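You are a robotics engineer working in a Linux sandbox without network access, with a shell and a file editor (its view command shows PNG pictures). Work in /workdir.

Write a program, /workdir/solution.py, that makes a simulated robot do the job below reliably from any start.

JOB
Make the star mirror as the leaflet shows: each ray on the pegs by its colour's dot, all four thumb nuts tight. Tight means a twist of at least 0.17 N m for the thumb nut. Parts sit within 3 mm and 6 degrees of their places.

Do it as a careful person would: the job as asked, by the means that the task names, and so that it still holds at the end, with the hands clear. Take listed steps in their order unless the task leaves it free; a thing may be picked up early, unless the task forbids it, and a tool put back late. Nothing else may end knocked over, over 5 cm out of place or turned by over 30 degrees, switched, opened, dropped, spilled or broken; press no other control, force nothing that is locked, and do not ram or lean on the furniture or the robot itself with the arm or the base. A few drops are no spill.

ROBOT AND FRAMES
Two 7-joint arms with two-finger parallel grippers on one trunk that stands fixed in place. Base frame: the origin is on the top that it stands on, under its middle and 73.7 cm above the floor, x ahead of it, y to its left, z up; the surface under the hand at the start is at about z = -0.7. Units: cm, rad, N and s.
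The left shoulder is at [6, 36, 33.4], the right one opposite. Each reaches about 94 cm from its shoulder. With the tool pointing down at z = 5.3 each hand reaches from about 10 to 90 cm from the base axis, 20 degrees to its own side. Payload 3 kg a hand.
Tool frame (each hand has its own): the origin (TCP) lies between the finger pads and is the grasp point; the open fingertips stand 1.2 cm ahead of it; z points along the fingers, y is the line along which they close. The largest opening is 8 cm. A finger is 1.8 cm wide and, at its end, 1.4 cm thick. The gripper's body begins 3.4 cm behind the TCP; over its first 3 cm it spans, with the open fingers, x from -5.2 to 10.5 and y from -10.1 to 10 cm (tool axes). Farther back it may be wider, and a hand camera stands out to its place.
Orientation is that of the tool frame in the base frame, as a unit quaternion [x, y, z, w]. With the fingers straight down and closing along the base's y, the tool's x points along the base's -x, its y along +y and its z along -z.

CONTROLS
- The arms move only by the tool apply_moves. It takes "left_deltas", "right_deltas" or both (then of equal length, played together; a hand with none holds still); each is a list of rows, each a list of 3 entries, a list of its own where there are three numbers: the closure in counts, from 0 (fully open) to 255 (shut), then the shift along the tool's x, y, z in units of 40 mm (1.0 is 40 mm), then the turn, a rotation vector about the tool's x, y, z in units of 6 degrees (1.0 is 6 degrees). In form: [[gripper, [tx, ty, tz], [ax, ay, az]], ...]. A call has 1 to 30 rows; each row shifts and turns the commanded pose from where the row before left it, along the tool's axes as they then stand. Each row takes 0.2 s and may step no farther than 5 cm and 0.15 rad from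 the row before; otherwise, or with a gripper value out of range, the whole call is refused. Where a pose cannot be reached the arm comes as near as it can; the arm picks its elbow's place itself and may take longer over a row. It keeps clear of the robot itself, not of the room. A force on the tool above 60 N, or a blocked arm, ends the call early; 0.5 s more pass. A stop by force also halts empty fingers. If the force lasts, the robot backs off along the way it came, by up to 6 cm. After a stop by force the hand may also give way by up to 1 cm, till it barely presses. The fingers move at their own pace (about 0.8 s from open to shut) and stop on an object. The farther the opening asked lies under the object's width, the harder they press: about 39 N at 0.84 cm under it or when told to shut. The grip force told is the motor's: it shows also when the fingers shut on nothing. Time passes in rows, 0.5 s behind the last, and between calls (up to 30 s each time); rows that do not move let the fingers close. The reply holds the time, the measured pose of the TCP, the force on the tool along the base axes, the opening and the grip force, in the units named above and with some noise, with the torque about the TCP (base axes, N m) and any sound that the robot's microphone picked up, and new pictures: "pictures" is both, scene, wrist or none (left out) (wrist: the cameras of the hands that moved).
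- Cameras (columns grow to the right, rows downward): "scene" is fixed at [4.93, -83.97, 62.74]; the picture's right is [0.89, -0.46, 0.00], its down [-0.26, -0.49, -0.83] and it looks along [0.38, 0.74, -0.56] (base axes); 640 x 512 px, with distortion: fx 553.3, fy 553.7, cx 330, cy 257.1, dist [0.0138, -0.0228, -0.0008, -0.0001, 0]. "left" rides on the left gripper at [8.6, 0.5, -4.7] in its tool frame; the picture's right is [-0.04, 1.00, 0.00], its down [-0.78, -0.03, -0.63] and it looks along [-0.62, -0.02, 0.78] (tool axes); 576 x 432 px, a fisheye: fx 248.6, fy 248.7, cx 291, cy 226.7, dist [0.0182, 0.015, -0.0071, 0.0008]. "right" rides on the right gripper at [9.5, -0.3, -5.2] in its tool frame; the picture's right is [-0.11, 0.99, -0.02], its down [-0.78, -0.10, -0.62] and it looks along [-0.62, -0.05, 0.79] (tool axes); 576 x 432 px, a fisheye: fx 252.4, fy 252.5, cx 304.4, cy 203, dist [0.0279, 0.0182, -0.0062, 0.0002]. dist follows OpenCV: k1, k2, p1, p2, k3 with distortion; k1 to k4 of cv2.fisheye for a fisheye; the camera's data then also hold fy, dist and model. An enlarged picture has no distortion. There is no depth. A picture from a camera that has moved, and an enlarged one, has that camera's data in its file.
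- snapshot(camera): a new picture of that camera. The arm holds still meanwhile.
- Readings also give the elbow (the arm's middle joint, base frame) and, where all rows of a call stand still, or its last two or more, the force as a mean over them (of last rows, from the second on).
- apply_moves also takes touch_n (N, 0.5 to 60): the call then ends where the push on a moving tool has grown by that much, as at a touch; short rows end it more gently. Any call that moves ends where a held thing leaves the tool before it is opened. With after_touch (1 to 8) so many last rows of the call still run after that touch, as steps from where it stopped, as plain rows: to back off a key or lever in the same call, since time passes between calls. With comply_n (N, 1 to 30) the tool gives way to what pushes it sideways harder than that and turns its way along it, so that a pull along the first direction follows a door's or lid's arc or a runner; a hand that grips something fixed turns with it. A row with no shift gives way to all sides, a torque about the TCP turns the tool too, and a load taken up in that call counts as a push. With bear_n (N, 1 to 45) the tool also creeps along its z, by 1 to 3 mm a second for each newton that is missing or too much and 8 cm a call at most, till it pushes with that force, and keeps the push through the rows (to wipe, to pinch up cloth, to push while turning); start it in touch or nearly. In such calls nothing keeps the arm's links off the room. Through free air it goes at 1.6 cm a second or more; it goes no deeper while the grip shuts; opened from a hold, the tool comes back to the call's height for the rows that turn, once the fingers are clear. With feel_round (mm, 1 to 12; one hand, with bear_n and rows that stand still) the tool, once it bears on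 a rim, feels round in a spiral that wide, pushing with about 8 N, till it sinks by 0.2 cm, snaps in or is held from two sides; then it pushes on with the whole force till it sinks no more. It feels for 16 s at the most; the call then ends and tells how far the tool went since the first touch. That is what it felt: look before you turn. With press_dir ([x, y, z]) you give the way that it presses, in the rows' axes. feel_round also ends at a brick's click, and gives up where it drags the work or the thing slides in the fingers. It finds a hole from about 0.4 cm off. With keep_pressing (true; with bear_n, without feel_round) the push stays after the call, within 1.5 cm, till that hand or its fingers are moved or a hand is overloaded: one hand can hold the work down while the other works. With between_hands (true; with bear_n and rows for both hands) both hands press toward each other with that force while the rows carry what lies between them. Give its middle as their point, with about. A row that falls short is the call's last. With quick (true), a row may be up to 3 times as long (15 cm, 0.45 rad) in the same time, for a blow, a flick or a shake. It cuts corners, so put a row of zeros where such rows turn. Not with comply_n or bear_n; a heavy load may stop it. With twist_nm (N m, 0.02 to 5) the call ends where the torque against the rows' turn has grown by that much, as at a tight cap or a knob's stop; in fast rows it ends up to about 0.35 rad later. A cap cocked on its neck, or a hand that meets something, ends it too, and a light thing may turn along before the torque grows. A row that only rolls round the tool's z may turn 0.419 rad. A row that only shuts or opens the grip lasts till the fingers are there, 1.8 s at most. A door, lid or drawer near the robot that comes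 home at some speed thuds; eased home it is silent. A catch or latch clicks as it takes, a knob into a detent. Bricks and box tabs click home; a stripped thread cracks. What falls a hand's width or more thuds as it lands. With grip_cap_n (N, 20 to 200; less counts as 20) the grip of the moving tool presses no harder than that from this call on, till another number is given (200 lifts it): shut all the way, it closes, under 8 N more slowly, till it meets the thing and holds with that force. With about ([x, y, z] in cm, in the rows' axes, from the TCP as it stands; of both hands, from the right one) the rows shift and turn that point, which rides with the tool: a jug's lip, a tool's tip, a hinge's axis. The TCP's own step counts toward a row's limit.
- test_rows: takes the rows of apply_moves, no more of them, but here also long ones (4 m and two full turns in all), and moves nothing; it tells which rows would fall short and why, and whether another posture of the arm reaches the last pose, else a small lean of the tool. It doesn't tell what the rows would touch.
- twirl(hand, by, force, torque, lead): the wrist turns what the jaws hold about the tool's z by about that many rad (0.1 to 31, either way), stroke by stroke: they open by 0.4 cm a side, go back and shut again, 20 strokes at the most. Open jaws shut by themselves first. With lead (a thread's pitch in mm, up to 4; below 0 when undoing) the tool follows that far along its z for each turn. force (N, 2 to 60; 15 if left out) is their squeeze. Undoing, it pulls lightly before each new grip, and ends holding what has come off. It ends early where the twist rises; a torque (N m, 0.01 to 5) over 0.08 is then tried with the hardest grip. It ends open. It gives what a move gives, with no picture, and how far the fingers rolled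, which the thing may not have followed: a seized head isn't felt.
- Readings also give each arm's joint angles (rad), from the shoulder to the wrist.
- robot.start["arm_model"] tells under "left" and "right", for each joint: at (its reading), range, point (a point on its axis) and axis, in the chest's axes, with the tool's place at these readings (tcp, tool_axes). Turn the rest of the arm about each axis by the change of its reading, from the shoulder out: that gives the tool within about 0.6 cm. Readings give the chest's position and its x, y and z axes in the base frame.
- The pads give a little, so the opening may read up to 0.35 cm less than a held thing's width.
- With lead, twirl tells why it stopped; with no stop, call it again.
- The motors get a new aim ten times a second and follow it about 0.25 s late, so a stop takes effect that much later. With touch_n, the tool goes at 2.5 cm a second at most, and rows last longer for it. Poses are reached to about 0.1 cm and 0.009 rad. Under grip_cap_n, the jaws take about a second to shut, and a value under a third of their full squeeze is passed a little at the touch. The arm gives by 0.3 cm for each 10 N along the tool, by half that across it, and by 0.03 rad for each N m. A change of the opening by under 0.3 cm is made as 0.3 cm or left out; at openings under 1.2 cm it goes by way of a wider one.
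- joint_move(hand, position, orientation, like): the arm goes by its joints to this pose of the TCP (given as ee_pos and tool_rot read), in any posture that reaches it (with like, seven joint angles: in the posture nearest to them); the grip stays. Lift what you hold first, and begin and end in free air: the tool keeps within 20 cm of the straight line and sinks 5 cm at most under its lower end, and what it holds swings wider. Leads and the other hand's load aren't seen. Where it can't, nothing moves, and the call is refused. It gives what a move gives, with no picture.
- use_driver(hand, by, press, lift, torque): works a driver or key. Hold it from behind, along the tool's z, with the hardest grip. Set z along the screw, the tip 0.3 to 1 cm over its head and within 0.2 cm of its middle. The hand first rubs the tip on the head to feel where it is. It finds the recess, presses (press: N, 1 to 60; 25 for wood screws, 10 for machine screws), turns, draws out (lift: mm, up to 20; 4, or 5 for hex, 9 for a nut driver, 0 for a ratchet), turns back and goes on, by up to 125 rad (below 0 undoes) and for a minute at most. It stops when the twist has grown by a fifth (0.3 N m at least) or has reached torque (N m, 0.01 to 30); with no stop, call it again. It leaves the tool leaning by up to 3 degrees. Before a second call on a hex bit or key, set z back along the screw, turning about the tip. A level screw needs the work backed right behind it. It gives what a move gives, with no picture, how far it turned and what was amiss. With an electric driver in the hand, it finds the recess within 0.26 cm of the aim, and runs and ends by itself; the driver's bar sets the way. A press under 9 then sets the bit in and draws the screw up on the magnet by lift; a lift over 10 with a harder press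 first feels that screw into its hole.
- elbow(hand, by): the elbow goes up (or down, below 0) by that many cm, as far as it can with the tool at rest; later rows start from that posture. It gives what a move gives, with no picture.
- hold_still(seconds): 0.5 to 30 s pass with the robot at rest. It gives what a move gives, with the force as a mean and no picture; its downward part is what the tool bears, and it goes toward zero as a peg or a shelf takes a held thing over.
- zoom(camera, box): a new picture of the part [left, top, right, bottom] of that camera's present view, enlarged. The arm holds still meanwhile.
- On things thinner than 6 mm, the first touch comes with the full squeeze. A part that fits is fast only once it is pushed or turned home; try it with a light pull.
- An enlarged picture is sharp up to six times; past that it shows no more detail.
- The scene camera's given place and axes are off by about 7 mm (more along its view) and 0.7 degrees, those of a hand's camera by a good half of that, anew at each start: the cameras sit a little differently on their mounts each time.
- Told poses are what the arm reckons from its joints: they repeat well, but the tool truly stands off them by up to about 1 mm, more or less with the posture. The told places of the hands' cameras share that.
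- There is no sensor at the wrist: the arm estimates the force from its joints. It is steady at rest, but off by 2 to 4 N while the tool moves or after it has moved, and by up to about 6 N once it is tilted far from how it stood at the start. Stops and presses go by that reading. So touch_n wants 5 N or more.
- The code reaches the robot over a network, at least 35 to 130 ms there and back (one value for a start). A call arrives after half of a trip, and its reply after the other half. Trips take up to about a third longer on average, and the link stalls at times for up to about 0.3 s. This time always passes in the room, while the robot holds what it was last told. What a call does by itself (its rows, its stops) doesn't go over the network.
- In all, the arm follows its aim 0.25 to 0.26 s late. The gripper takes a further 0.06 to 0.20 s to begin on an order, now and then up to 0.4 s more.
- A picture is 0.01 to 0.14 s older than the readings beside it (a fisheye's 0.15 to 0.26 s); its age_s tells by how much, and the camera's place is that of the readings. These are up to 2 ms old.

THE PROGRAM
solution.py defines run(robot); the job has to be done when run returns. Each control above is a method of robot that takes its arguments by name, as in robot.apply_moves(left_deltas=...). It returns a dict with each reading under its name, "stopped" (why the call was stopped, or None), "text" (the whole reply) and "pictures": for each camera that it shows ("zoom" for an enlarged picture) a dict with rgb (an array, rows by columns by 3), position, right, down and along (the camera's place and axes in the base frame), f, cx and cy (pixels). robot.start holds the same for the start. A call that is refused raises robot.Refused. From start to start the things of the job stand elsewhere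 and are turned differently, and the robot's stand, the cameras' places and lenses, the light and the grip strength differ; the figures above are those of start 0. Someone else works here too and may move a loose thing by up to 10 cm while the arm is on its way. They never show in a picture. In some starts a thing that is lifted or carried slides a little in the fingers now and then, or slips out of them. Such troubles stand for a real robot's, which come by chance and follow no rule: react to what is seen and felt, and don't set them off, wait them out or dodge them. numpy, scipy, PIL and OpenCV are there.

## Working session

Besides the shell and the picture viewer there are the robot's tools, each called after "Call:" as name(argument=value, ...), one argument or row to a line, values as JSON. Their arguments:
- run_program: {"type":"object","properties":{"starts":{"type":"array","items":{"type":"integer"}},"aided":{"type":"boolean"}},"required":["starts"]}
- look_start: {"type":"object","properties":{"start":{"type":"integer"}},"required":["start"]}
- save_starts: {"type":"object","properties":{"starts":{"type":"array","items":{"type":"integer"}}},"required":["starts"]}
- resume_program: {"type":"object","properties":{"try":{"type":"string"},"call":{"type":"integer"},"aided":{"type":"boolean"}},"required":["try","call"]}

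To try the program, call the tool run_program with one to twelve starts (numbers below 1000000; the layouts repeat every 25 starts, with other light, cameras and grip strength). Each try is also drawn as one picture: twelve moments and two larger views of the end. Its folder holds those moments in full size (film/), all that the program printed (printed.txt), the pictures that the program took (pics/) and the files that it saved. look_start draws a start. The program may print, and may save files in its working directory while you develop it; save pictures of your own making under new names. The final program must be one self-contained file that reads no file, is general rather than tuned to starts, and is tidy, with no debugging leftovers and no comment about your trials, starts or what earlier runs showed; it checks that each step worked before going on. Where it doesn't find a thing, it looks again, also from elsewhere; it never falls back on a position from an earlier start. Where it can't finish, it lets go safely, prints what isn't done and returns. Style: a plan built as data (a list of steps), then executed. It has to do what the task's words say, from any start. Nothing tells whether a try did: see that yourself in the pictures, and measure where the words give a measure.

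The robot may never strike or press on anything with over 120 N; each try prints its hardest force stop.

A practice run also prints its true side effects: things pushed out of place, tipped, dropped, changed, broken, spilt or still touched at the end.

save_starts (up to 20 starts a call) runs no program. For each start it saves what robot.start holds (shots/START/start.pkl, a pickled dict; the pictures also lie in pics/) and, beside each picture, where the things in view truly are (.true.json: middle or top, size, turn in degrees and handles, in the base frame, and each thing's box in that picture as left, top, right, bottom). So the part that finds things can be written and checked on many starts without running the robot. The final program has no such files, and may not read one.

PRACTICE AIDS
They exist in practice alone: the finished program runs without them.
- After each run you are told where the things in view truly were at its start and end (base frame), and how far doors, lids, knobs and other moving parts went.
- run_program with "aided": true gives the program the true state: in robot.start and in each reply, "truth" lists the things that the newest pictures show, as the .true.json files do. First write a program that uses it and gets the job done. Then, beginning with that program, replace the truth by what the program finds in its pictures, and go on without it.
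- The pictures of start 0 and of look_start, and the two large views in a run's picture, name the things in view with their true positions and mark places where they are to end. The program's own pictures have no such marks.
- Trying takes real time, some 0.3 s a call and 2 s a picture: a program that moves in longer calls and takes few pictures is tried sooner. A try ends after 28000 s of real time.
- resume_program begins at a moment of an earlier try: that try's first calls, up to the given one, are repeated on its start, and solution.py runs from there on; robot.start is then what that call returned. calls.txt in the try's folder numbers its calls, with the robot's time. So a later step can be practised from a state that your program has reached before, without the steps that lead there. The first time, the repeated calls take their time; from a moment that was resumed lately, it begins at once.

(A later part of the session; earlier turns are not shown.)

```bash
cd /workdir && cat src/h_bench.py
```

```text
# ---------------------------------------------------------------- what lies where

FOUND = 0.55        # the least score of a thing that counts as seen


@dataclass(eq=False)
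class Seat:
    """Where a part belongs, on the nominal backboard."""
    kind: str
    frame: np.ndarray
    folds: int = 1          # in how many ways the hand may be turned there
    floor: float = -0.1     # the fingertips go no lower than this
    proud: float = 0.0      # the part stands this much higher until it is screwed down


@dataclass(eq=False)
class Part:
    kind: Kind
    frame: np.ndarray
    seat: Seat = None       # set once the part is seen to lie there

    @property
    def centre(self):
        return apply(self.frame, self.kind.shape.middle)

    @property
    def top(self):
        return apply(self.frame, self.kind.shape.points)[:, 2].max()


class Bench:
    """Finds the backboard and the parts with the hand cameras and keeps track of them."""

    def __init__(self, body):
        self.body = body
        self.cameras = {hand: Camera(body.now["pictures"][hand], body.tool(hand)) for hand in HANDS}
        self.nominal = make_kit()
        self.board, self.parts = None, []
        self.rescale(0.95)

    def rescale(self, scale):
        self.scale = scale
        self.kit = {name: kind.scaled(scale) for name, kind in self.nominal.items()}

    def on_board(self, frame):
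        """Turns a pose on the nominal backboard into one in the base frame."""
        return self.board @ pose(frame[:3, 3] * self.scale, frame[:3, :3])

    def solids(self, but=None):
        return [(part.kind.shape, part.frame) for part in self.parts if part is not but]

    def look(self, hand, centre=None, radius=0.0):
        """A picture by a hand's camera; with a centre, enlarged around that place."""
        body, camera = self.body, self.cameras[hand]
        body.rest(hand)
        if centre is not None:
            eye = inverse(body.tool(hand) @ camera.mount)
            seen = apply(eye, centre)
            pixels = camera.lens.pixels(seen + polar(radius, np.arange(8) * np.pi / 4))
            size = np.array(camera.lens.rgb.shape[1::-1])
            box = np.clip([pixels.min(0), pixels.max(0)], 0, size - 1).astype(int)
            if seen[2] > 0.4 * norm(seen) and np.diff(box, axis=0).min() > 12:
                picture = body.call("zoom", camera=hand, box=box.ravel().tolist())["pictures"]["zoom"]
                return View(picture, camera, body.width(hand))
        return View(body.call("snapshot", camera=hand)["pictures"][hand], camera, body.width(hand))

    def sight(self, hand, kind, frame, within, yaw_range, **options):
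        """Looks closely for a part near a pose. A tilt too slight to be measured counts as none."""
        middle = kind.shape.middle
        view = self.look(hand, apply(frame, middle), 1.05 * kind.shape.radius + within)
        found = locate(kind, frame, view, within, yaw_range, **options)
        if tilt_of(found.frame) * kind.shape.radius < 0.11:
            found.frame = flat(apply(found.frame, middle), yaw_of(found.frame)) @ pose(-middle)
        return found

    def shades(self, view, image, points):
        """The mean of an image in small patches of the backboard, given by their nominal places."""
        patches = points[:, None] + polar(0.2, np.arange(6))
        return view.sample(image, view.project(apply(self.board, patches * self.scale))).mean(1)

    def find_board(self):
        kind = self.kit["backboard"]
        for shift in LOOKOUT_SHIFTS:
            self.body.park(shift)
            spots = []
            for hand in HANDS:
                found = spot(kind, self.look(hand), pose((40, 0, 1)), (35, 60), lambda p: p[..., 0] > 10)
                spots += [(abs(frame[1, 3] - self.body.tool(hand)[1, 3]), hand, frame) for _, frame in found[:1]]
            for _, hand, frame in sorted(spots, key=lambda s: s[0]):
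                view = self.look(hand, frame[:3, 3], 14)
                sighting = locate(kind, frame, view, 2, np.pi, spread=LYING * (1, 1, 10, 1, 1, 1))
                if sighting.score > FOUND:
                    self.board = sighting.frame
                    corners = np.arange(8) * np.pi / 4
                    brown = corners[self.shades(view, view.soft, polar(STRAP_DOT, corners)).sum(1).argmin()]
                    self.board = self.body.room = flat(frame[:3, 3], yaw_of(sighting.frame) + brown)
                    return
        raise Trouble("the backboard is nowhere in sight")

    def calibrate(self, hand):
        """Measures a camera's mount and colour cast, and the board's pose and scale, from several sides."""
        body, camera, kind = self.body, self.cameras[hand], self.kit["backboard"]
        side, views, seen = np.sign(body.arms[hand].shoulder[1]), [], []
        for x, y, z, yaw in ((0, 5, 19, 0), (0, 5, 10, 0), (0, -4, 10, 0), (0, 0, 9, -1.2), (0, 0, 9, 1.2), (0, 0, 8, 0)):
            body.travel(hand, [pointing_down(self.board[:3, 3] + (x, side * y, z), side * yaw)])
            view = self.look(hand, self.board[:3, 3], 9.5)
            sighting = locate(kind, self.board, view, 2.5, 0.05, tilts=(0,))
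            if sighting.score > FOUND:
                views.append(view)
                seen.append(inverse(view.frame) @ sighting.frame)
        if len(views) < 5:
            raise Trouble(f"the {hand} camera does not see the backboard well")

        def costs(x):
            mount, board = camera.told_mount @ nudge(x[:6]), self.board @ flat(x[6:9], x[9])
            gaps = [gap(board, view.tool @ mount @ pose(frame[:3, 3] * (1 + x[10]), frame[:3, :3]))
                    for view, frame in zip(views, seen)]
            return np.r_[(gaps / np.repeat([0.02, 0.002], 3)).ravel(), x[:6] / np.repeat([0.5, 0.01], 3)]

        x = least_squares(costs, np.zeros(11), method="lm").x
        camera.mount, self.board = camera.told_mount @ nudge(x[:6]), self.board @ flat(x[6:9], x[9])
        self.rescale(self.scale * (1 + x[10]))
        white = np.median([self.shades(view, view.soft, polar(3.4, RAY_ANGLES)) for view in views], (0, 1))
        camera.white = (white / white.max()).astype(np.float32)
        self.feel_height(hand)

    def feel_height(self, hand):
        """Touches the board's middle with the fingertips, which ties the camera's heights to theirs."""
        body, centre = self.body, self.board[:3, 3]
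        way = [pointing_down(centre + (TIP + z) * UP, yaw_of(self.board)) for z in (6, 2, -2)]
        body.open_to(hand, 0.6)
        body.travel(hand, way[:2])
        body.slide(hand, way[1])
        if not body.slide(hand, way[2], 0.2, TOUCH):
            raise Trouble("the fingers did not find the backboard")
        rise = (body.tool(hand)[2, 3] - TIP - centre[2]) * UP
        self.board = body.room = shifted(self.board, rise)
        self.cameras[hand].mount = shifted(self.cameras[hand].mount, -rise)
        body.slide(hand, way[0])

    def measure(self):
        """Finds the backboard and calibrates both cameras on it, the nearer one last."""
        body = self.body
        for hand in HANDS:
            body.rise(hand, 35 if self.board is None else 8)
            body.open_to(hand, 8)
        self.find_board()
        for hand in sorted(HANDS, key=lambda hand: hand == self.near_hand()):
            body.park()
            self.calibrate(hand)

    def near_hand(self):
        return HANDS[int(self.body.room[1, 3] < 0)]

    def refresh_board(self, hand):
        """Measures the board anew, which also takes up the arm's own error in this posture."""
        kind, view = self.kit["backboard"], self.look(hand)
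        spread = np.array([0.1, 0.1, 0.05, 0.0002, 0.0002, 0.01])
        sighting = max((fit(kind, self.board, view, spread, (*wide, 0.3, 0.2, 0.1), self.solids())
                        for wide in ((), (0.8, 0.5))), key=lambda s: s.score)
        if sighting.score > FOUND:
            before, self.board = self.board, flat(sighting.frame[:3, 3], yaw_of(sighting.frame))
            for part in self.parts:
                if part.seat:
                    part.frame = self.board @ inverse(before) @ part.frame

    def overlook(self):
        """Brings a camera to where it sees all of the backboard, and tells whose it is."""
        body, hand = self.body, self.near_hand()
        tool = pointing_down(body.room[:3, 3] + (3, 0, 16), 0, 20 * DEG)
        if norm(gap(tool, body.tool(hand))) > 0.5:
            body.park()
            body.open_to(hand, 8)
            body.travel(hand, [tool])
            self.refresh_board(hand)
        return hand

    def dot_colours(self):
        view = self.look(self.overlook(), self.board[:3, 3], 11)
        pink, teal = (self.shades(view, view.tint(colour), polar(RAY_DOT, RAY_ANGLES)) for colour in ("pink", "teal"))
        if (pink > teal).sum() != 4:
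            raise Trouble("the colours of the dots are not clear")
        return ["pink" if more else "teal" for more in pink > teal]

    def revisit(self, hand, part, within, yaw_range):
        """Looks at a part again and tells how far it has moved; forgets it if it is not there."""
        sighting = self.sight(hand, part.kind, part.frame, within, yaw_range, tilts=(0.3,), others=self.solids(but=part))
        if sighting.score < FOUND:
            self.parts.remove(part)
            raise Trouble(f"the {part.kind.name} is not seen where it was expected")
        moved, part.frame = norm(sighting.frame[:3, 3] - part.frame[:3, 3]), sighting.frame
        return moved

    def offsets(self, part, seat):
        """How far a part is off a seat: sideways, by its turn (at its rim), and upward (at its highest)."""
        off, radius = inverse(self.on_board(seat.frame)) @ part.frame, part.kind.shape.radius
        return np.array([norm(off[:2, 3]), radius * abs(wrap(yaw_of(off), 2 * np.pi / part.kind.folds)),
                         off[2, 3] + radius * tilt_of(off)])

    def knows(self, kind, frame, view):
        """Whether what looks like a new part is a known one of its kind, or the eye of the strap."""
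        for part in self.parts:
            if part.kind is kind or part.kind.name == "hanger strap":
                points = apply(inverse(part.frame) @ frame, kind.shape.face())
                eyes = np.broadcast_to(apply(inverse(part.frame), view.frame[:3, 3]), points.shape)
                if (part.kind.shape.stops(eyes, points - eyes).mean() > 0.45
                        or norm(part.centre - apply(frame, kind.shape.middle)) < 1.5):
                    return True
        return False

    def lacking(self, kinds):
        return [kind for kind in kinds if sum(part.kind is kind for part in self.parts) < kind.count]

    def take_stock(self):
        """Finds all the parts, the nuts last, when the strap is known."""
        _, *large, nuts = self.kit.values()
        self.survey(large)
        self.survey([nuts])

    def survey(self, kinds):
        """Looks over the table, from several places if need be, for the parts not yet known."""
        places = [(0, -25, -0.8), (0, 25, -0.8), (0, 0, 0.4), (0, -45, -0.8), (0, 45, -0.8)]
        tiles = apply(self.board, places + [(-20, y, -1.5) for y in (-25, 25, -45, 45, 0)])

        def allowed(points):
            return apply(inverse(self.board), points)[..., 0] < 24

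        for shift, crosswise, tile in itertools.product(LOOKOUT_SHIFTS, (False, True), tiles):
            if not self.lacking(kinds):
                return
            hand = HANDS[int((tile[1] < 0) != crosswise)]
            self.body.park(shift)
            self.body.open_to(hand, 8)
            view = self.look(hand, tile, 19)
            for kind in self.lacking(kinds):
                for score, frame in spot(kind, view, flat(tile, yaw_of(self.board)), 20, allowed):
                    if score > 0.26 and self.lacking([kind]) and not self.knows(kind, frame, view):
                        sighting = self.sight(hand, kind, frame, 1.2, 0.2 * kind.folds, tilts=(0.3, 0.6))
                        if sighting.score > FOUND and not self.knows(kind, sighting.frame, view):
                            self.parts.append(Part(kind, sighting.frame))
```

```bash
cd /workdir && cat src/i_work.py src/j_plan.py
```

```text
# ---------------------------------------------------------------- handling parts

SPARE = 0.4                             # the gap between each open finger and the part
HOVER = 6.0                             # the height from which a hand comes down
LEANS = np.array([0, 10, -10, 20, -20, 30, 40, 46, 51, 56]) * DEG
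SEATED = np.array([0.25, 0.45, 0.25])   # the largest offsets of a part that lies on its seat
GROPES = polar([0, 0, 0.15, 0.15, 0.15, 0.15], np.arange(6) * np.pi / 2)    # where a part is tried, in turn
PITCH = 0.08                            # of the studs' thread
TIGHT, AMPLE = 0.17, 0.33               # N m: the twist asked for, and one that is surely over it


def turns(folds):
    count = min(folds, 12)
    return [flat((0, 0, 0), 2 * np.pi * k / count) for k in range(count)]


def backed(tool, by):
    return tool @ pose((0, 0, -by))


def way_down(tool):
    """The pose from which a hand comes down to a tool pose, and that pose."""
    return [shifted(tool, HOVER * np.r_[-tool[:2, 2] / 2, 1]), tool]


@dataclass
class Move:
    """How a part gets from where it lies to its seat."""
    part: Part
    hand: str
    grip: Grip
    hold: np.ndarray        # the tool's pose in the part's frame
    turn: np.ndarray        # by how much the part is turned against the seat, as its symmetry allows
    source: np.ndarray      # the tool's pose where it takes the part


class Fitter:
    """Carries out the steps of the plan."""

    def __init__(self, body, bench):
        self.body, self.bench = body, bench
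        self.carrying = None
        self.failed = []        # the moves that failed since the last part was seated

    def crowding(self, part, hand, tool, width):
        """A cost for open fingers that are not level, or come near other things or a grip that failed."""
        cost = 15 * abs(tool[2, 1])
        for move in self.failed:
            off = gap(move.source, tool)
            near = 1 - norm(off[:2]) / 1.5
            cost += 4 * max(0, near - 1.2 * norm(np.cross(move.source[:3, 1], tool[:3, 1])))
            cost += 3 * max(0, near - norm(off[3:]) / 0.5) * (move.hand == hand)
        for margin, price in ((0.1, 8), (0.5, 1)):
            x, y = np.meshgrid(np.linspace(-1, 1, 7) * (FINGER_WIDTH / 2 + margin),
                               width / 2 + np.linspace(0, 1, 7) * (SPARE + FINGER_DEPTH + margin))
            tips = apply(tool, [np.stack([x, side * y, TIP + 0 * x], -1) for side in (-1, 1)])
            for shape, frame in self.bench.solids(but=part):
                points = apply(inverse(frame), tips)
                cost += price * (shape.over[shape.cells(points)] > points[..., 2]).any()
        return cost

    def effort(self, hand, way):
        stances = self.body.stances(hand, way, 1)
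        return stances[0][0] if stances else np.inf

    def choose(self, part, seat):
        """The best hand and grip for taking a part to a seat, or None."""
        scale, target, best = self.bench.scale, self.bench.on_board(seat.frame), (np.inf, None)
        hands = sorted(HANDS, key=lambda hand: norm(part.centre - self.body.arms[hand].shoulder))
        for lean, hand, grip in itertools.product(LEANS, hands, part.kind.grips):
            cost = grip.cost + (9 + 2.5 * part.kind.shape.radius) * abs(lean) + 1.5 * hands.index(hand)
            if cost >= best[0]:
                continue
            hold, picks = grip.tool(scale, lean), []
            for turn in turns(part.kind.folds):
                tool = part.frame @ turn @ hold
                picks.append((self.crowding(part, hand, tool, grip.width * scale)
                              + self.effort(hand, way_down(tool)), turn, tool))
            pick_cost, pick, source = min(picks, key=lambda p: p[0])
            if cost + pick_cost >= best[0]:
                continue
            put_cost, put = min(((self.effort(hand, way_down(target @ turn @ hold)), turn)
                                 for turn in turns(seat.folds)), key=lambda p: p[0])
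            if cost + pick_cost + put_cost < best[0]:
                best = cost + pick_cost + put_cost, Move(part, hand, grip, pick @ hold, put @ inverse(pick), source)
        return best[1]

    def pick(self, move):
        body, bench, part, hand = self.body, self.bench, move.part, move.hand
        width = move.grip.width * bench.scale
        body.open_to(hand, width + 2 * SPARE)
        body.travel(hand, way_down(move.source))
        bench.revisit(hand, part, 1.2, 0.15)
        low = part.kind.shape.high[2] - move.grip.place[2] + 1.0
        for _ in range(3):
            body.settle(hand, backed(part.frame @ move.hold, low))
            if bench.revisit(hand, part, 0.6, 0) < 0.15:
                break
        tool = move.source = part.frame @ move.hold
        body.slide(hand, backed(body.settle(hand, backed(tool, low)), -low), 0.2, TOUCH)
        if -gap(tool, body.tool(hand))[2] > (move.grip.highest - move.grip.place[2]) * bench.scale:
            raise Trouble(f"a finger met something beside the {part.kind.name}")
        body.open_to(hand, 0, grip_cap_n=200)
        if abs(body.width(hand) - width + 0.1) > 0.3:
            raise Trouble(f"the fingers did not close on the {part.kind.name}")
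        self.carry(move)
        body.slide(hand, way_down(body.aim[hand])[0], 1.1)

    def carry(self, move):
        self.carrying = move
        self.body.load[move.hand] = apply(inverse(move.hold), move.part.kind.shape.points[::10])

    def check_hold(self, move):
        """Measures how the part sits in the fingers now."""
        body, hand, kind = self.body, move.hand, move.part.kind
        if body.width(hand) < 0.2:
            raise Trouble(f"the {kind.name} slipped out of the fingers")
        sighting = self.bench.sight(hand, kind, body.tool(hand) @ inverse(move.hold), 0.8, 0.2, tilts=(0.3, 0.6))
        if sighting.score < FOUND:
            raise Trouble(f"the {kind.name} does not sit in the fingers as it should")
        move.hold = inverse(sighting.frame) @ body.tool(hand)
        self.carry(move)

    def insert(self, move, seat):
        """Lowers a held part until the pegs or studs are through its holes."""
        body, bench, hand = self.body, self.bench, move.hand

        def goal():
            return bench.on_board(seat.frame) @ move.turn @ move.hold

        self.check_hold(move)
        body.travel(hand, way_down(goal()))
        caught = move.part.kind.caught * bench.scale
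        for aside in GROPES:
            move.part.frame = body.tool(hand) @ inverse(move.hold)
            bench.refresh_board(hand)
            body.slide(hand, shifted(goal(), aside + (caught + 1.8) * UP))
            self.check_hold(move)
            aim = body.settle(hand, shifted(goal(), aside + (caught + 1.8) * UP))
            room = body.fingertips(hand)[:, 2].min() - bench.board[2, 3] - seat.floor * bench.scale
            body.slide(hand, shifted(aim, -min(caught + 1.85, room) * UP), 0.15, TOUCH)
            if body.tool(hand)[2, 3] - goal()[2, 3] < caught:
                return
            body.slide(hand, shifted(goal(), HOVER * UP), 1.0)
        raise Trouble(f"the {move.part.kind.name} does not go onto its seat")

    def release(self, hand):
        """Opens the fingers a little, if they are shut, and lifts them clear of the work."""
        body = self.body
        if body.closure[hand] == 255:
            body.open_to(hand, body.width(hand) + 0.6)
        body.load[hand] = np.zeros((0, 3))
        with suppress(Trouble):
            body.rise(hand, self.bench.board[2, 3] + HOVER + 0.5)

    def confirm(self, hand, part, seat):
        """Looks at a part on the backboard and notes whether it lies on the seat."""
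        self.bench.revisit(hand, part, 1.0, 0.1 * part.kind.folds)
        part.seat = seat if (self.bench.offsets(part, seat) < SEATED + (0, 0, seat.proud)).all() else None
        return part.seat is seat

    def filled(self, seat):
        """Whether a part lies on the seat; looks if one is known to be near it."""
        bench = self.bench
        bench.survey([bench.kit[seat.kind]])
        return any(self.confirm(bench.overlook(), part, seat) for part in list(bench.parts)
                   if part.kind.name == seat.kind and bench.offsets(part, seat)[0] < 1)

    def check(self, seat):
        if not self.filled(seat):
            raise Trouble(f"the {seat.kind} is not on its seat")

    def fit(self, seat):
        """Puts a part on the seat, unless one lies there. The part found last is taken first."""
        bench = self.bench
        if self.filled(seat):
            return
        self.body.park()
        loose = [part for part in reversed(bench.parts) if not part.seat]
        self.body.clutter = [(part.centre, part.kind.shape.radius, part.top + 0.3) for part in loose]
        loose = [part for part in loose if part.kind.name == seat.kind]
        move = next(filter(None, (self.choose(part, seat) for part in loose)), None)
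        if not move:
            bench.parts = [part for part in bench.parts if part not in loose]
            raise Trouble(f"no {seat.kind} is seen within reach")
        self.failed.append(move)
        self.pick(move)
        self.insert(move, seat)
        self.carrying = None
        move.part.frame = shifted(bench.on_board(seat.frame) @ move.turn, seat.proud * UP)
        self.release(move.hand)
        bench.refresh_board(move.hand)
        if not self.confirm(move.hand, move.part, seat):
            raise Trouble(f"the {seat.kind} did not settle on its seat")
        self.failed.clear()

    def straddle(self, nut, seat):
        """Sets the open fingers of the better placed hand around a nut on its stud."""
        body, bench = self.body, self.bench

        def way(yaw):
            tool = pointing_down((*nut.centre[:2], bench.board[2, 3] + seat.floor * bench.scale + TIP), yaw)
            return way_down(tool) + [tool @ flat((0, 0, 0), roll) for roll in np.linspace(-0.5, np.pi + 0.5, 6)]

        body.park()
        hand, yaw = min(itertools.product(HANDS, np.arange(12) * np.pi / 6),
                        key=lambda option: self.effort(option[0], way(option[1])))
        body.open_to(hand, 2 * (nut.kind.shape.radius + SPARE))
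        body.travel(hand, way(yaw))
        bench.refresh_board(hand)
        body.slide(hand, backed(way(yaw)[1], 2))
        bench.revisit(hand, nut, 0.6, np.pi)
        body.slide(hand, backed(body.settle(hand, backed(way(yaw)[1], 2)), -2), 0.2, 2 * TOUCH)
        if norm(gap(way(yaw)[1], body.tool(hand))[:3]) > 0.25:
            raise Trouble("a finger met something beside the nut")
        return hand

    def wrench(self, hand):
        """Turns a nut by up to half a turn with the full grip, and tells whether it came tight.

        One reading of the twist is too noisy to go by. So it takes two ample ones in a row,
        or one over the mark while the nut's corners pry the slipping fingers apart.
        """
        body, opening = self.body, self.body.width(hand)
        body.open_to(hand, 0, grip_cap_n=200)
        widths, twists, tight = [body.width(hand)], [0.0], False
        while len(widths) <= 18 and not tight:
            body.roll(hand, 10 * DEG)
            widths.append(body.width(hand))
            twists.append(body.twist(hand))
            tight = min(twists[-2:]) > AMPLE or (widths[-1] - min(widths) > 0.08 and max(twists[-3:]) > TIGHT)
        body.open_to(hand, opening)
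        body.roll(hand, -10 * DEG * (len(widths) - 1))
        return tight

    def tighten(self, seat):
        """Runs a nut down its stud with a light grip, then turns it tight."""
        body, bench = self.body, self.bench
        if not any(part.seat is seat for part in bench.parts):
            self.fit(seat)
        nut = next(part for part in bench.parts if part.seat is seat)
        hand = self.straddle(nut, seat)
        opening = body.width(hand)
        for _ in range(int(2 * (nut.frame - bench.on_board(seat.frame))[2, 3] / PITCH)):
            body.open_to(hand, 0, grip_cap_n=20)
            body.roll(hand, np.pi)
            body.open_to(hand, opening)
            body.roll(hand, -np.pi)
        tight = any(self.wrench(hand) for _ in range(4))
        self.release(hand)
        bench.refresh_board(hand)
        bench.revisit(hand, nut, 0.8, np.pi)
        if not tight or (bench.offsets(nut, seat) > SEATED).any():
            raise Trouble("the nut is not down tight on the ring")

    def recover(self):
        """Puts back what a hand still holds, and takes both hands clear of the work."""
        body, bench, move = self.body, self.bench, self.carrying
        if move:
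            if body.width(move.hand) > 0.2:
                body.rise(move.hand, bench.board[2, 3] + HOVER - 2)
                body.travel(move.hand, way_down(move.source))
                body.slide(move.hand, move.source, 0.3, TOUCH)
            self.carrying = None
            bench.parts.remove(move.part)
        for hand in HANDS:
            self.release(hand)


# ---------------------------------------------------------------- the job

@dataclass
class Step:
    action: str             # the name of a method of Fitter
    seat: Seat
    attempts: int = 8

    def __str__(self):
        x, y = self.seat.frame[:2, 3]
        where = f" at {np.arctan2(y, x) / DEG % 360:g} degrees from the brown dot" if x or y else ""
        return f"{self.action} the {self.seat.kind}{where}"


def make_plan(colours):
    """The leaflet's steps: every other ray, the rays between them, strap, mirror, ring and nuts."""
    loose = [Seat(colours[k] + " ray", flat(polar(RAY_SEAT, RAY_ANGLES[k]), RAY_ANGLES[k]))
             for k in (0, 2, 4, 6, 1, 3, 5, 7)]
    loose += [Seat("hanger strap", flat((STRAP_PEG, 0, 0))), Seat("mirror", flat((0, 0, 0), np.pi / 4), 4, 0.0)]
    over_mirror = MIRROR_HEIGHT + 0.12
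    ring = Seat("clamp ring", flat((0, 0, PLY)), 4, over_mirror)
    nuts = [Seat("thumb nut", flat(polar(STUD_CIRCLE, STUD_ANGLES[k], PLY + RING_HEIGHT)), 12, over_mirror, 0.6)
            for k in (0, 2, 1, 3)]
    plan = [Step("fit", seat) for seat in loose]
    plan += [Step("fit", seat) for seat in loose]
    plan += [Step("fit", ring)]
    plan += [Step(action, seat) for seat in nuts for action in ("fit", "tighten")]
    return plan + [Step("check", seat, 2) for seat in loose + nuts]


def attempt(action, attempts, recover=None):
    """Runs an action until it works, with a recovery after each trouble."""
    for left in reversed(range(attempts)):
        try:
            return action()
        except Trouble as trouble:
            print(f"Trouble: {trouble}")
            if recover:
                attempt(recover, 3)
            if not left:
                raise


def run(robot):
    body = Body(robot)
    bench = Bench(body)
    fitter = Fitter(body, bench)
    plan = ["everything"]
    try:
        attempt(bench.measure, 3)
        plan = make_plan(attempt(bench.dot_colours, 3))
        attempt(bench.take_stock, 3)
        while plan:
            step = plan[0]
            attempt(lambda: getattr(fitter, step.action)(step.seat), step.attempts, fitter.recover)
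            plan.pop(0)
        print("The star mirror is assembled and its four nuts are tight.")
    except Trouble:
        print("Not done:", *plan, sep="\n  ")
    try:
        attempt(body.park, 3)
    except Trouble:
        print("The hands are lifted off the work, but not parked.")
```

```bash
cd /workdir && cat src/f_vision.py src/g_find.py
```

```text
# ---------------------------------------------------------------- seeing

HUES = {"pink": (336, 22), "teal": (186, 26), "brown": (22, 16), "yellow": (43, 19)}


class View:
    """A hand camera's picture, with the poses of the camera and of the tool that carries it."""

    def __init__(self, picture, camera, width):
        self.rgb = picture["rgb"].astype(np.float32)
        self.focal = np.array([picture["f"], picture.get("fy", picture["f"])])
        self.centre = np.array([picture["cx"], picture["cy"]]) - 0.5
        self.fisheye = picture.get("dist")
        self.camera, self.width = camera, width
        self.tool = camera.told(picture) @ inverse(camera.told_mount)
        self.soft = cv2.GaussianBlur(self.rgb, (0, 0), 0.7)
        self.tints = {}

    @property
    def frame(self):
        return self.tool @ self.camera.mount

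    def pixels(self, seen):
        """Pixels of points given in the camera's axes."""
        if self.fisheye is None:
            return self.centre + self.focal * seen[..., :2] / np.maximum(seen[..., 2:], 0.1)
        angle = np.arctan2(norm(seen[..., :2]), seen[..., 2])
        angle = angle * np.polyval([*self.fisheye[::-1], 1], angle ** 2)
        return self.centre + self.focal * angle[..., None] * unit(seen[..., :2])

    def project(self, points):
        return self.pixels(apply(inverse(self.frame), points))

    def shows(self, pixels, margin=3):
        inside = ((pixels > margin) & (pixels < np.array(self.rgb.shape[1::-1]) - 1 - margin)).all(-1)
        return inside if self.fisheye is None else inside & (norm(pixels - self.centre) < 265)

    def magnification(self, point):
        """Pixels to the cm, across the line of sight."""
        return norm(self.project(point + 0.1 * self.frame[:3, 0]) - self.project(point)) / 0.1

    @staticmethod
    def sample(image, pixels):
        return cv2.remap(image, np.clip(pixels, -9, 9999).astype(np.float32), None, cv2.INTER_LINEAR,
                         borderMode=cv2.BORDER_REPLICATE)

    def tint(self, colour):
        """How strongly each pixel shows a colour, from 0 to 1."""
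        if colour not in self.tints:
            hue, depth, value = cv2.split(cv2.cvtColor(self.soft / self.camera.white + 2, cv2.COLOR_RGB2HSV))
            if colour == "white":
                self.tints[colour] = (1 - depth) * value / np.percentile(value, 98)
            else:
                middle, spread = HUES[colour]
                self.tints[colour] = depth * np.clip((spread + 8 - np.abs(wrap(hue - middle, 360))) / 8, 0, 1)
        return self.tints[colour]

    def behind_hand(self, points):
        """Which points the gripper hides."""
        starts = apply(inverse(self.tool), points)
        ways, half = self.camera.mount[:3, 3] - starts, self.width / 2
        hidden = np.less(*box_span(starts, ways, (-3.3, -10.5, -12), (3.3, 10.5, -3.2)))
        for side in ((1, 1, 1), (1, -1, 1)):
            for low, high in (((-1.0, half - 0.08, -0.9), (1.0, half + 1.6, TIP + 0.1)),
                              ((-1.2, half + 0.4, -3.4), (1.2, half + 2.9, -0.3))):
                hidden |= np.less(*box_span(starts * side, ways * side, low, high))
        return hidden

    def hides(self, points, others):
        """Which points the gripper or other things, given as (shape, frame) pairs, hide."""
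        hidden = self.behind_hand(points)
        for shape, frame in others:
            starts = apply(inverse(frame), points)
            hidden |= shape.stops(starts, apply(inverse(frame), self.frame[:3, 3]) - starts, 1)
        return hidden

    def outline(self, shape, frame, others=()):
        """The edge points of a shape that are in sight: points, pixels, normals and fades."""
        points, normals, beside, fades = shape.facing(apply(inverse(frame), self.frame[:3, 3]))
        pixels, beside = self.project(apply(frame, points)), apply(frame, beside)
        along = self.project(apply(frame, points + 0.01 * np.cross(UP, normals))) - pixels
        across = unit(along[:, ::-1] * (1, -1))
        across *= np.where((across * (self.project(beside) - pixels)).sum(1) < 0, -1, 1)[:, None]
        clear = self.shows(pixels) & ~self.hides(beside, others)
        return points[clear], pixels[clear], across[clear], fades[clear]

    def edges(self, kind, frame, reach, others=()):
        """Pairs a thing's edge points with the picture's edges up to reach (cm) beside them."""
        points, pixels, across, fades = self.outline(kind.shape, frame, others)
        if not len(points):
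            return Edges(self, points, pixels, across, np.zeros(0))
        span = np.clip(reach * self.magnification(apply(frame, kind.shape.middle)), 2.5, 40)
        offsets = np.arange(-np.ceil(span) - 3, np.ceil(span) + 3.1, 0.5)
        line = pixels[:, None] + offsets[:, None] * across[:, None]
        along = (across[:, ::-1] * (1, -1))[:, None]
        profile = np.mean([self.sample(self.soft, line + k * along) for k in (-2, -1, 0, 1, 2)], 0)
        slope = norm(np.roll(profile, -2, 1) - np.roll(profile, 2, 1))
        strength = slope ** 2 / (slope ** 2 + (4 + 0.06 * profile.max(-1)) ** 2)
        tint = self.sample(self.tint(kind.colour), line)
        fading = fades[:, None] * (np.roll(tint, 5, 1) - np.roll(tint, -5, 1)) / 0.15
        strength *= np.where(fades[:, None], np.clip(fading, 0.45 if kind.glossy else 0.3, 1), 0.8)
        before, after = np.roll(slope, 1, 1), np.roll(slope, -1, 1)
        strength *= (slope > before) & (slope >= after) & (np.abs(offsets) <= span)
        pick = np.arange(len(points)), np.argmax(strength * np.exp(-(offsets / span) ** 2), 1)
        fine = 0.25 * (after - before)[pick] / np.maximum((2 * slope - before - after)[pick], 1e-6)
        found = pixels + (offsets[pick[1]] + np.clip(fine, -0.3, 0.3))[:, None] * across
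        return Edges(self, points, found, across, np.where(strength[pick] > 0.12, strength[pick], 0))


@dataclass
class Edges:
    view: View
    points: np.ndarray
    pixels: np.ndarray
    across: np.ndarray
    weights: np.ndarray

    def misses(self, seen_as, scale=1.0):
        """How many pixels each edge is off, for a pose of the thing in the camera's axes."""
        return ((self.view.pixels(apply(seen_as, self.points * scale)) - self.pixels) * self.across).sum(1)


class Camera:
    """A hand camera, whose told mount and colour cast are corrected on the backboard."""

    def __init__(self, picture, tool):
        self.told_mount = inverse(tool) @ self.told(picture)
        self.mount = self.told_mount
        self.white = np.ones(3, np.float32)
        self.lens = View(picture, self, 0)

    @staticmethod
    def told(picture):
        axes = np.array([picture["right"], picture["down"], picture["along"]]).T
        return pose(picture["position"], Rotation.from_matrix(axes).as_matrix())


# ---------------------------------------------------------------- finding things

SURE = 0.8                                          # a score that needs no second guess
LYING = np.array([2, 2, 0.3, 0.02, 0.02, 0.5])      # how far a pose may be off: shifts and turns
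LOOSE = np.array([2, 2, 1.0, 0.3, 0.3, 0.5])


class Chart:
    """A view redrawn as a flat map of a plane, for matching outlines at every place at once."""

    def __init__(self, view, plane, half, cell):
        self.view, self.plane, self.cell = view, plane, cell
        self.half = np.ceil(np.broadcast_to(half, 2) / cell).astype(int)
        x, y = np.meshgrid(*[np.arange(-n, n + 1) * cell for n in self.half])
        self.points = apply(plane, np.stack([x, y, 0 * x], -1))
        self.pixels = view.project(self.points)
        self.open = view.shows(self.pixels) & ~view.behind_hand(self.points)
        self.blur = max(0.4 * cell * view.magnification(plane[:3, 3]), 0.3)
        rgb = self.draw(view.soft)
        gx, gy = (cv2.Sobel(rgb, -1, *order) / 4 for order in ((1, 0), (0, 1)))
        energy = (gx * gx + gy * gy).sum(-1)
        strength = self.open / (energy + (4 + 0.08 * rgb.max(-1)) ** 2)
        field = np.stack([(gx * gx - gy * gy).sum(-1), 2 * (gx * gy).sum(-1)], -1) * strength[..., None]
        self.grain = cv2.GaussianBlur(field.astype(np.float32), (0, 0), 0.6)

    def draw(self, image):
        return self.view.sample(cv2.GaussianBlur(image, (0, 0), self.blur), self.pixels)

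    def sweep(self, image, spots, values):
        """Sums values times the image at spots (cm), for every shift of the spots."""
        spots = np.rint(spots / self.cell).astype(int)
        size = np.abs(spots).max(0)
        stamp = np.zeros((*(2 * size[::-1] + 1), values.shape[1]), np.float32)
        np.add.at(stamp, tuple((spots + size).T[::-1]), values)
        return sum(cv2.filter2D(image[..., k], -1, stamp[..., k], borderType=cv2.BORDER_CONSTANT)
                   for k in range(values.shape[1])) / len(spots)

    def matches(self, kind, frames, count, allowed, apart=0.0):
        """The best places for a thing turned like one of the frames: (score, frame) pairs."""
        shape, eye = kind.shape, apply(inverse(self.plane), self.view.frame[:3, 3])
        face = shape.face()
        tint = self.draw(self.view.tint(kind.colour))
        rise = np.stack([cv2.Sobel(tint, -1, *order) / 4 for order in ((1, 0), (0, 1))], -1)
        rise *= (self.open / np.hypot(norm(rise), 0.1))[..., None]
        tint = (np.minimum(tint / 0.35, 1) * self.open)[..., None]
        found, wanted = [], allowed(self.points)
        for frame in frames:
            def onto(points):
                points = apply(inverse(self.plane) @ frame, points)
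                return (points - points[:, 2:] * (eye - points) / (eye - points)[:, 2:])[:, :2]

            points, normals, _, fades = shape.facing(apply(inverse(frame), self.view.frame[:3, 3]))
            spots = onto(points)
            x, y = unit(onto(points + 0.01 * np.cross(UP, normals)) - spots).T
            score = 0.6 * (self.sweep(self.grain, spots, np.c_[y * y - x * x, -2 * x * y])
                           + np.maximum(self.sweep(rise, spots, np.c_[-y * fades, x * fades]), 0))
            if not kind.glossy:
                score *= self.sweep(tint, onto(face), np.ones((len(face), 1)))
            peaks = wanted & (score > 0.12) & (score == cv2.dilate(score, np.ones((7, 7))))
            for place, value in zip(self.points[peaks], score[peaks]):
                found.append((value, place, frame))
        best = []
        for value, place, frame in sorted(found, key=lambda f: -f[0]):
            if len(best) < count and all(norm(place - taken) >= apart for _, taken, _ in best):
                best.append((value, place, frame))
        return [(value, shifted(frame, place - self.plane[:3, 3])) for value, place, frame in best]


@dataclass
class Sighting:
    frame: np.ndarray
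    score: float            # the share of its outline in sight that the picture confirms


def solve(edges, misses, start, spread, slack):
    """The unknowns that best bring edges onto their matches, heedless of those over slack pixels off."""
    unknowns, trust = np.array(start), np.concatenate([e.weights for e in edges])
    for _ in range(2):
        off = misses(unknowns)
        rates = np.stack([(misses(unknowns + step) - off) / 1e-4 for step in 1e-4 * np.eye(len(start))], 1)
        step = np.zeros(len(start))
        for _ in range(6):
            weighed = rates.T * trust / (slack ** 2 + (off + rates @ step) ** 2)
            step = -np.linalg.solve(weighed @ rates + np.diag(spread ** -2), weighed @ off + unknowns / spread ** 2)
        unknowns += step
    return unknowns


def fit(kind, frame, view, spread, reaches, others=()):
    """Moves a thing's outline onto the edges in a view."""
    pivot = pose(kind.shape.middle)
    start, six = frame @ pivot, np.zeros(6)
    eye, size = inverse(view.frame) @ start, view.magnification(start[:3, 3])
    spread = np.r_[spread[:5], min(spread[5], 1 / kind.folds)]

    def misses(six):
        return edges.misses(eye @ nudge(six) @ inverse(pivot))

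    for reach in reaches:
        edges = view.edges(kind, frame, reach, others)
        six = solve([edges], misses, six, spread, max(0.7, 0.35 * reach * size))
        frame = start @ nudge(six) @ inverse(pivot)
    agree = np.sqrt(edges.weights) * (np.abs(misses(six)) < 0.7 + 0.015 * size)
    edge_on = unit(apply(inverse(frame), view.frame[:3, 3]))[2] < 0.25
    return Sighting(frame, 0 if edge_on else agree.sum() / max(len(agree), 0.15 * len(kind.shape.points)))


def colour_share(kind, frame, view, others=()):
    """How much of a thing's face shows its colour."""
    points = apply(frame, kind.shape.face())
    pixels = view.project(points)
    pixels = pixels[view.shows(pixels) & ~view.hides(points, others)]
    return (view.sample(view.tint(kind.colour), pixels[None]) > 0.2).mean() if len(pixels) else 0


def crown(kind):
    """The middle of a thing's top, in its own frame."""
    return np.array([*kind.shape.middle[:2], kind.shape.high[2]])


def attitudes(kind, frame, cell, yaw_range, tilt=0.0):
    """The frame turned about the thing's crown in even steps, and tilted to all sides."""
    top, step = pose(crown(kind)), 4 * cell / kind.shape.radius
    steps = round(min(yaw_range, np.pi / kind.folds) / step)
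    leans = polar(tilt, np.arange(8 if tilt else 1) * np.pi / 4)
    return [frame @ top @ nudge(np.r_[0, 0, 0, lean]) @ flat((0, 0, 0), k * step) @ inverse(top)
            for lean in leans for k in range(-steps, steps + 1)]


def locate(kind, frame, view, within, yaw_range, spread=LOOSE, tilts=(), others=()):
    """Finds a thing that is within some cm and rad of a pose, or else tilted or off in depth."""
    cell = max(0.02 + 0.018 * kind.shape.radius, 1 / view.magnification(frame[:3, 3]))
    top = apply(frame, crown(kind))
    chart = Chart(view, pose(top), within + 1.3 * kind.shape.radius + kind.shape.high[2], cell)
    sight, best = unit(top - view.frame[:3, 3]), Sighting(frame, 0)

    def starts():
        guesses = [(0, 0)] + [(0, depth) for depth in (-0.7, 0.7) if tilts] + [(tilt, 0) for tilt in tilts]
        for tilt, depth in guesses:
            frames = attitudes(kind, shifted(frame, depth * sight), cell, yaw_range, tilt)
            yield from (start for _, start in chart.matches(kind, frames, 3, lambda p: norm(p - top) < within))
            if not tilt and not depth:
                yield frame

    for start in starts():
        sighting = fit(kind, start, view, spread, cell * np.array([4, 3, 2, 1.4, 1, 0.6]), others)
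        if not kind.glossy:
            sighting.score *= min(1, colour_share(kind, sighting.frame, view, others) / 0.7)
        best = max(best, sighting, key=lambda s: s.score)
        if best.score > SURE:
            break
    return best


def spot(kind, view, plane, half, allowed):
    """Likely places of things of a kind that lie on a plane: (score, frame) pairs."""
    cell = 0.06 + 0.035 * kind.shape.radius
    chart = Chart(view, plane @ pose(crown(kind)), half, cell)
    return chart.matches(kind, attitudes(kind, plane, cell, np.pi), kind.count + 2, allowed, 1.8)
```

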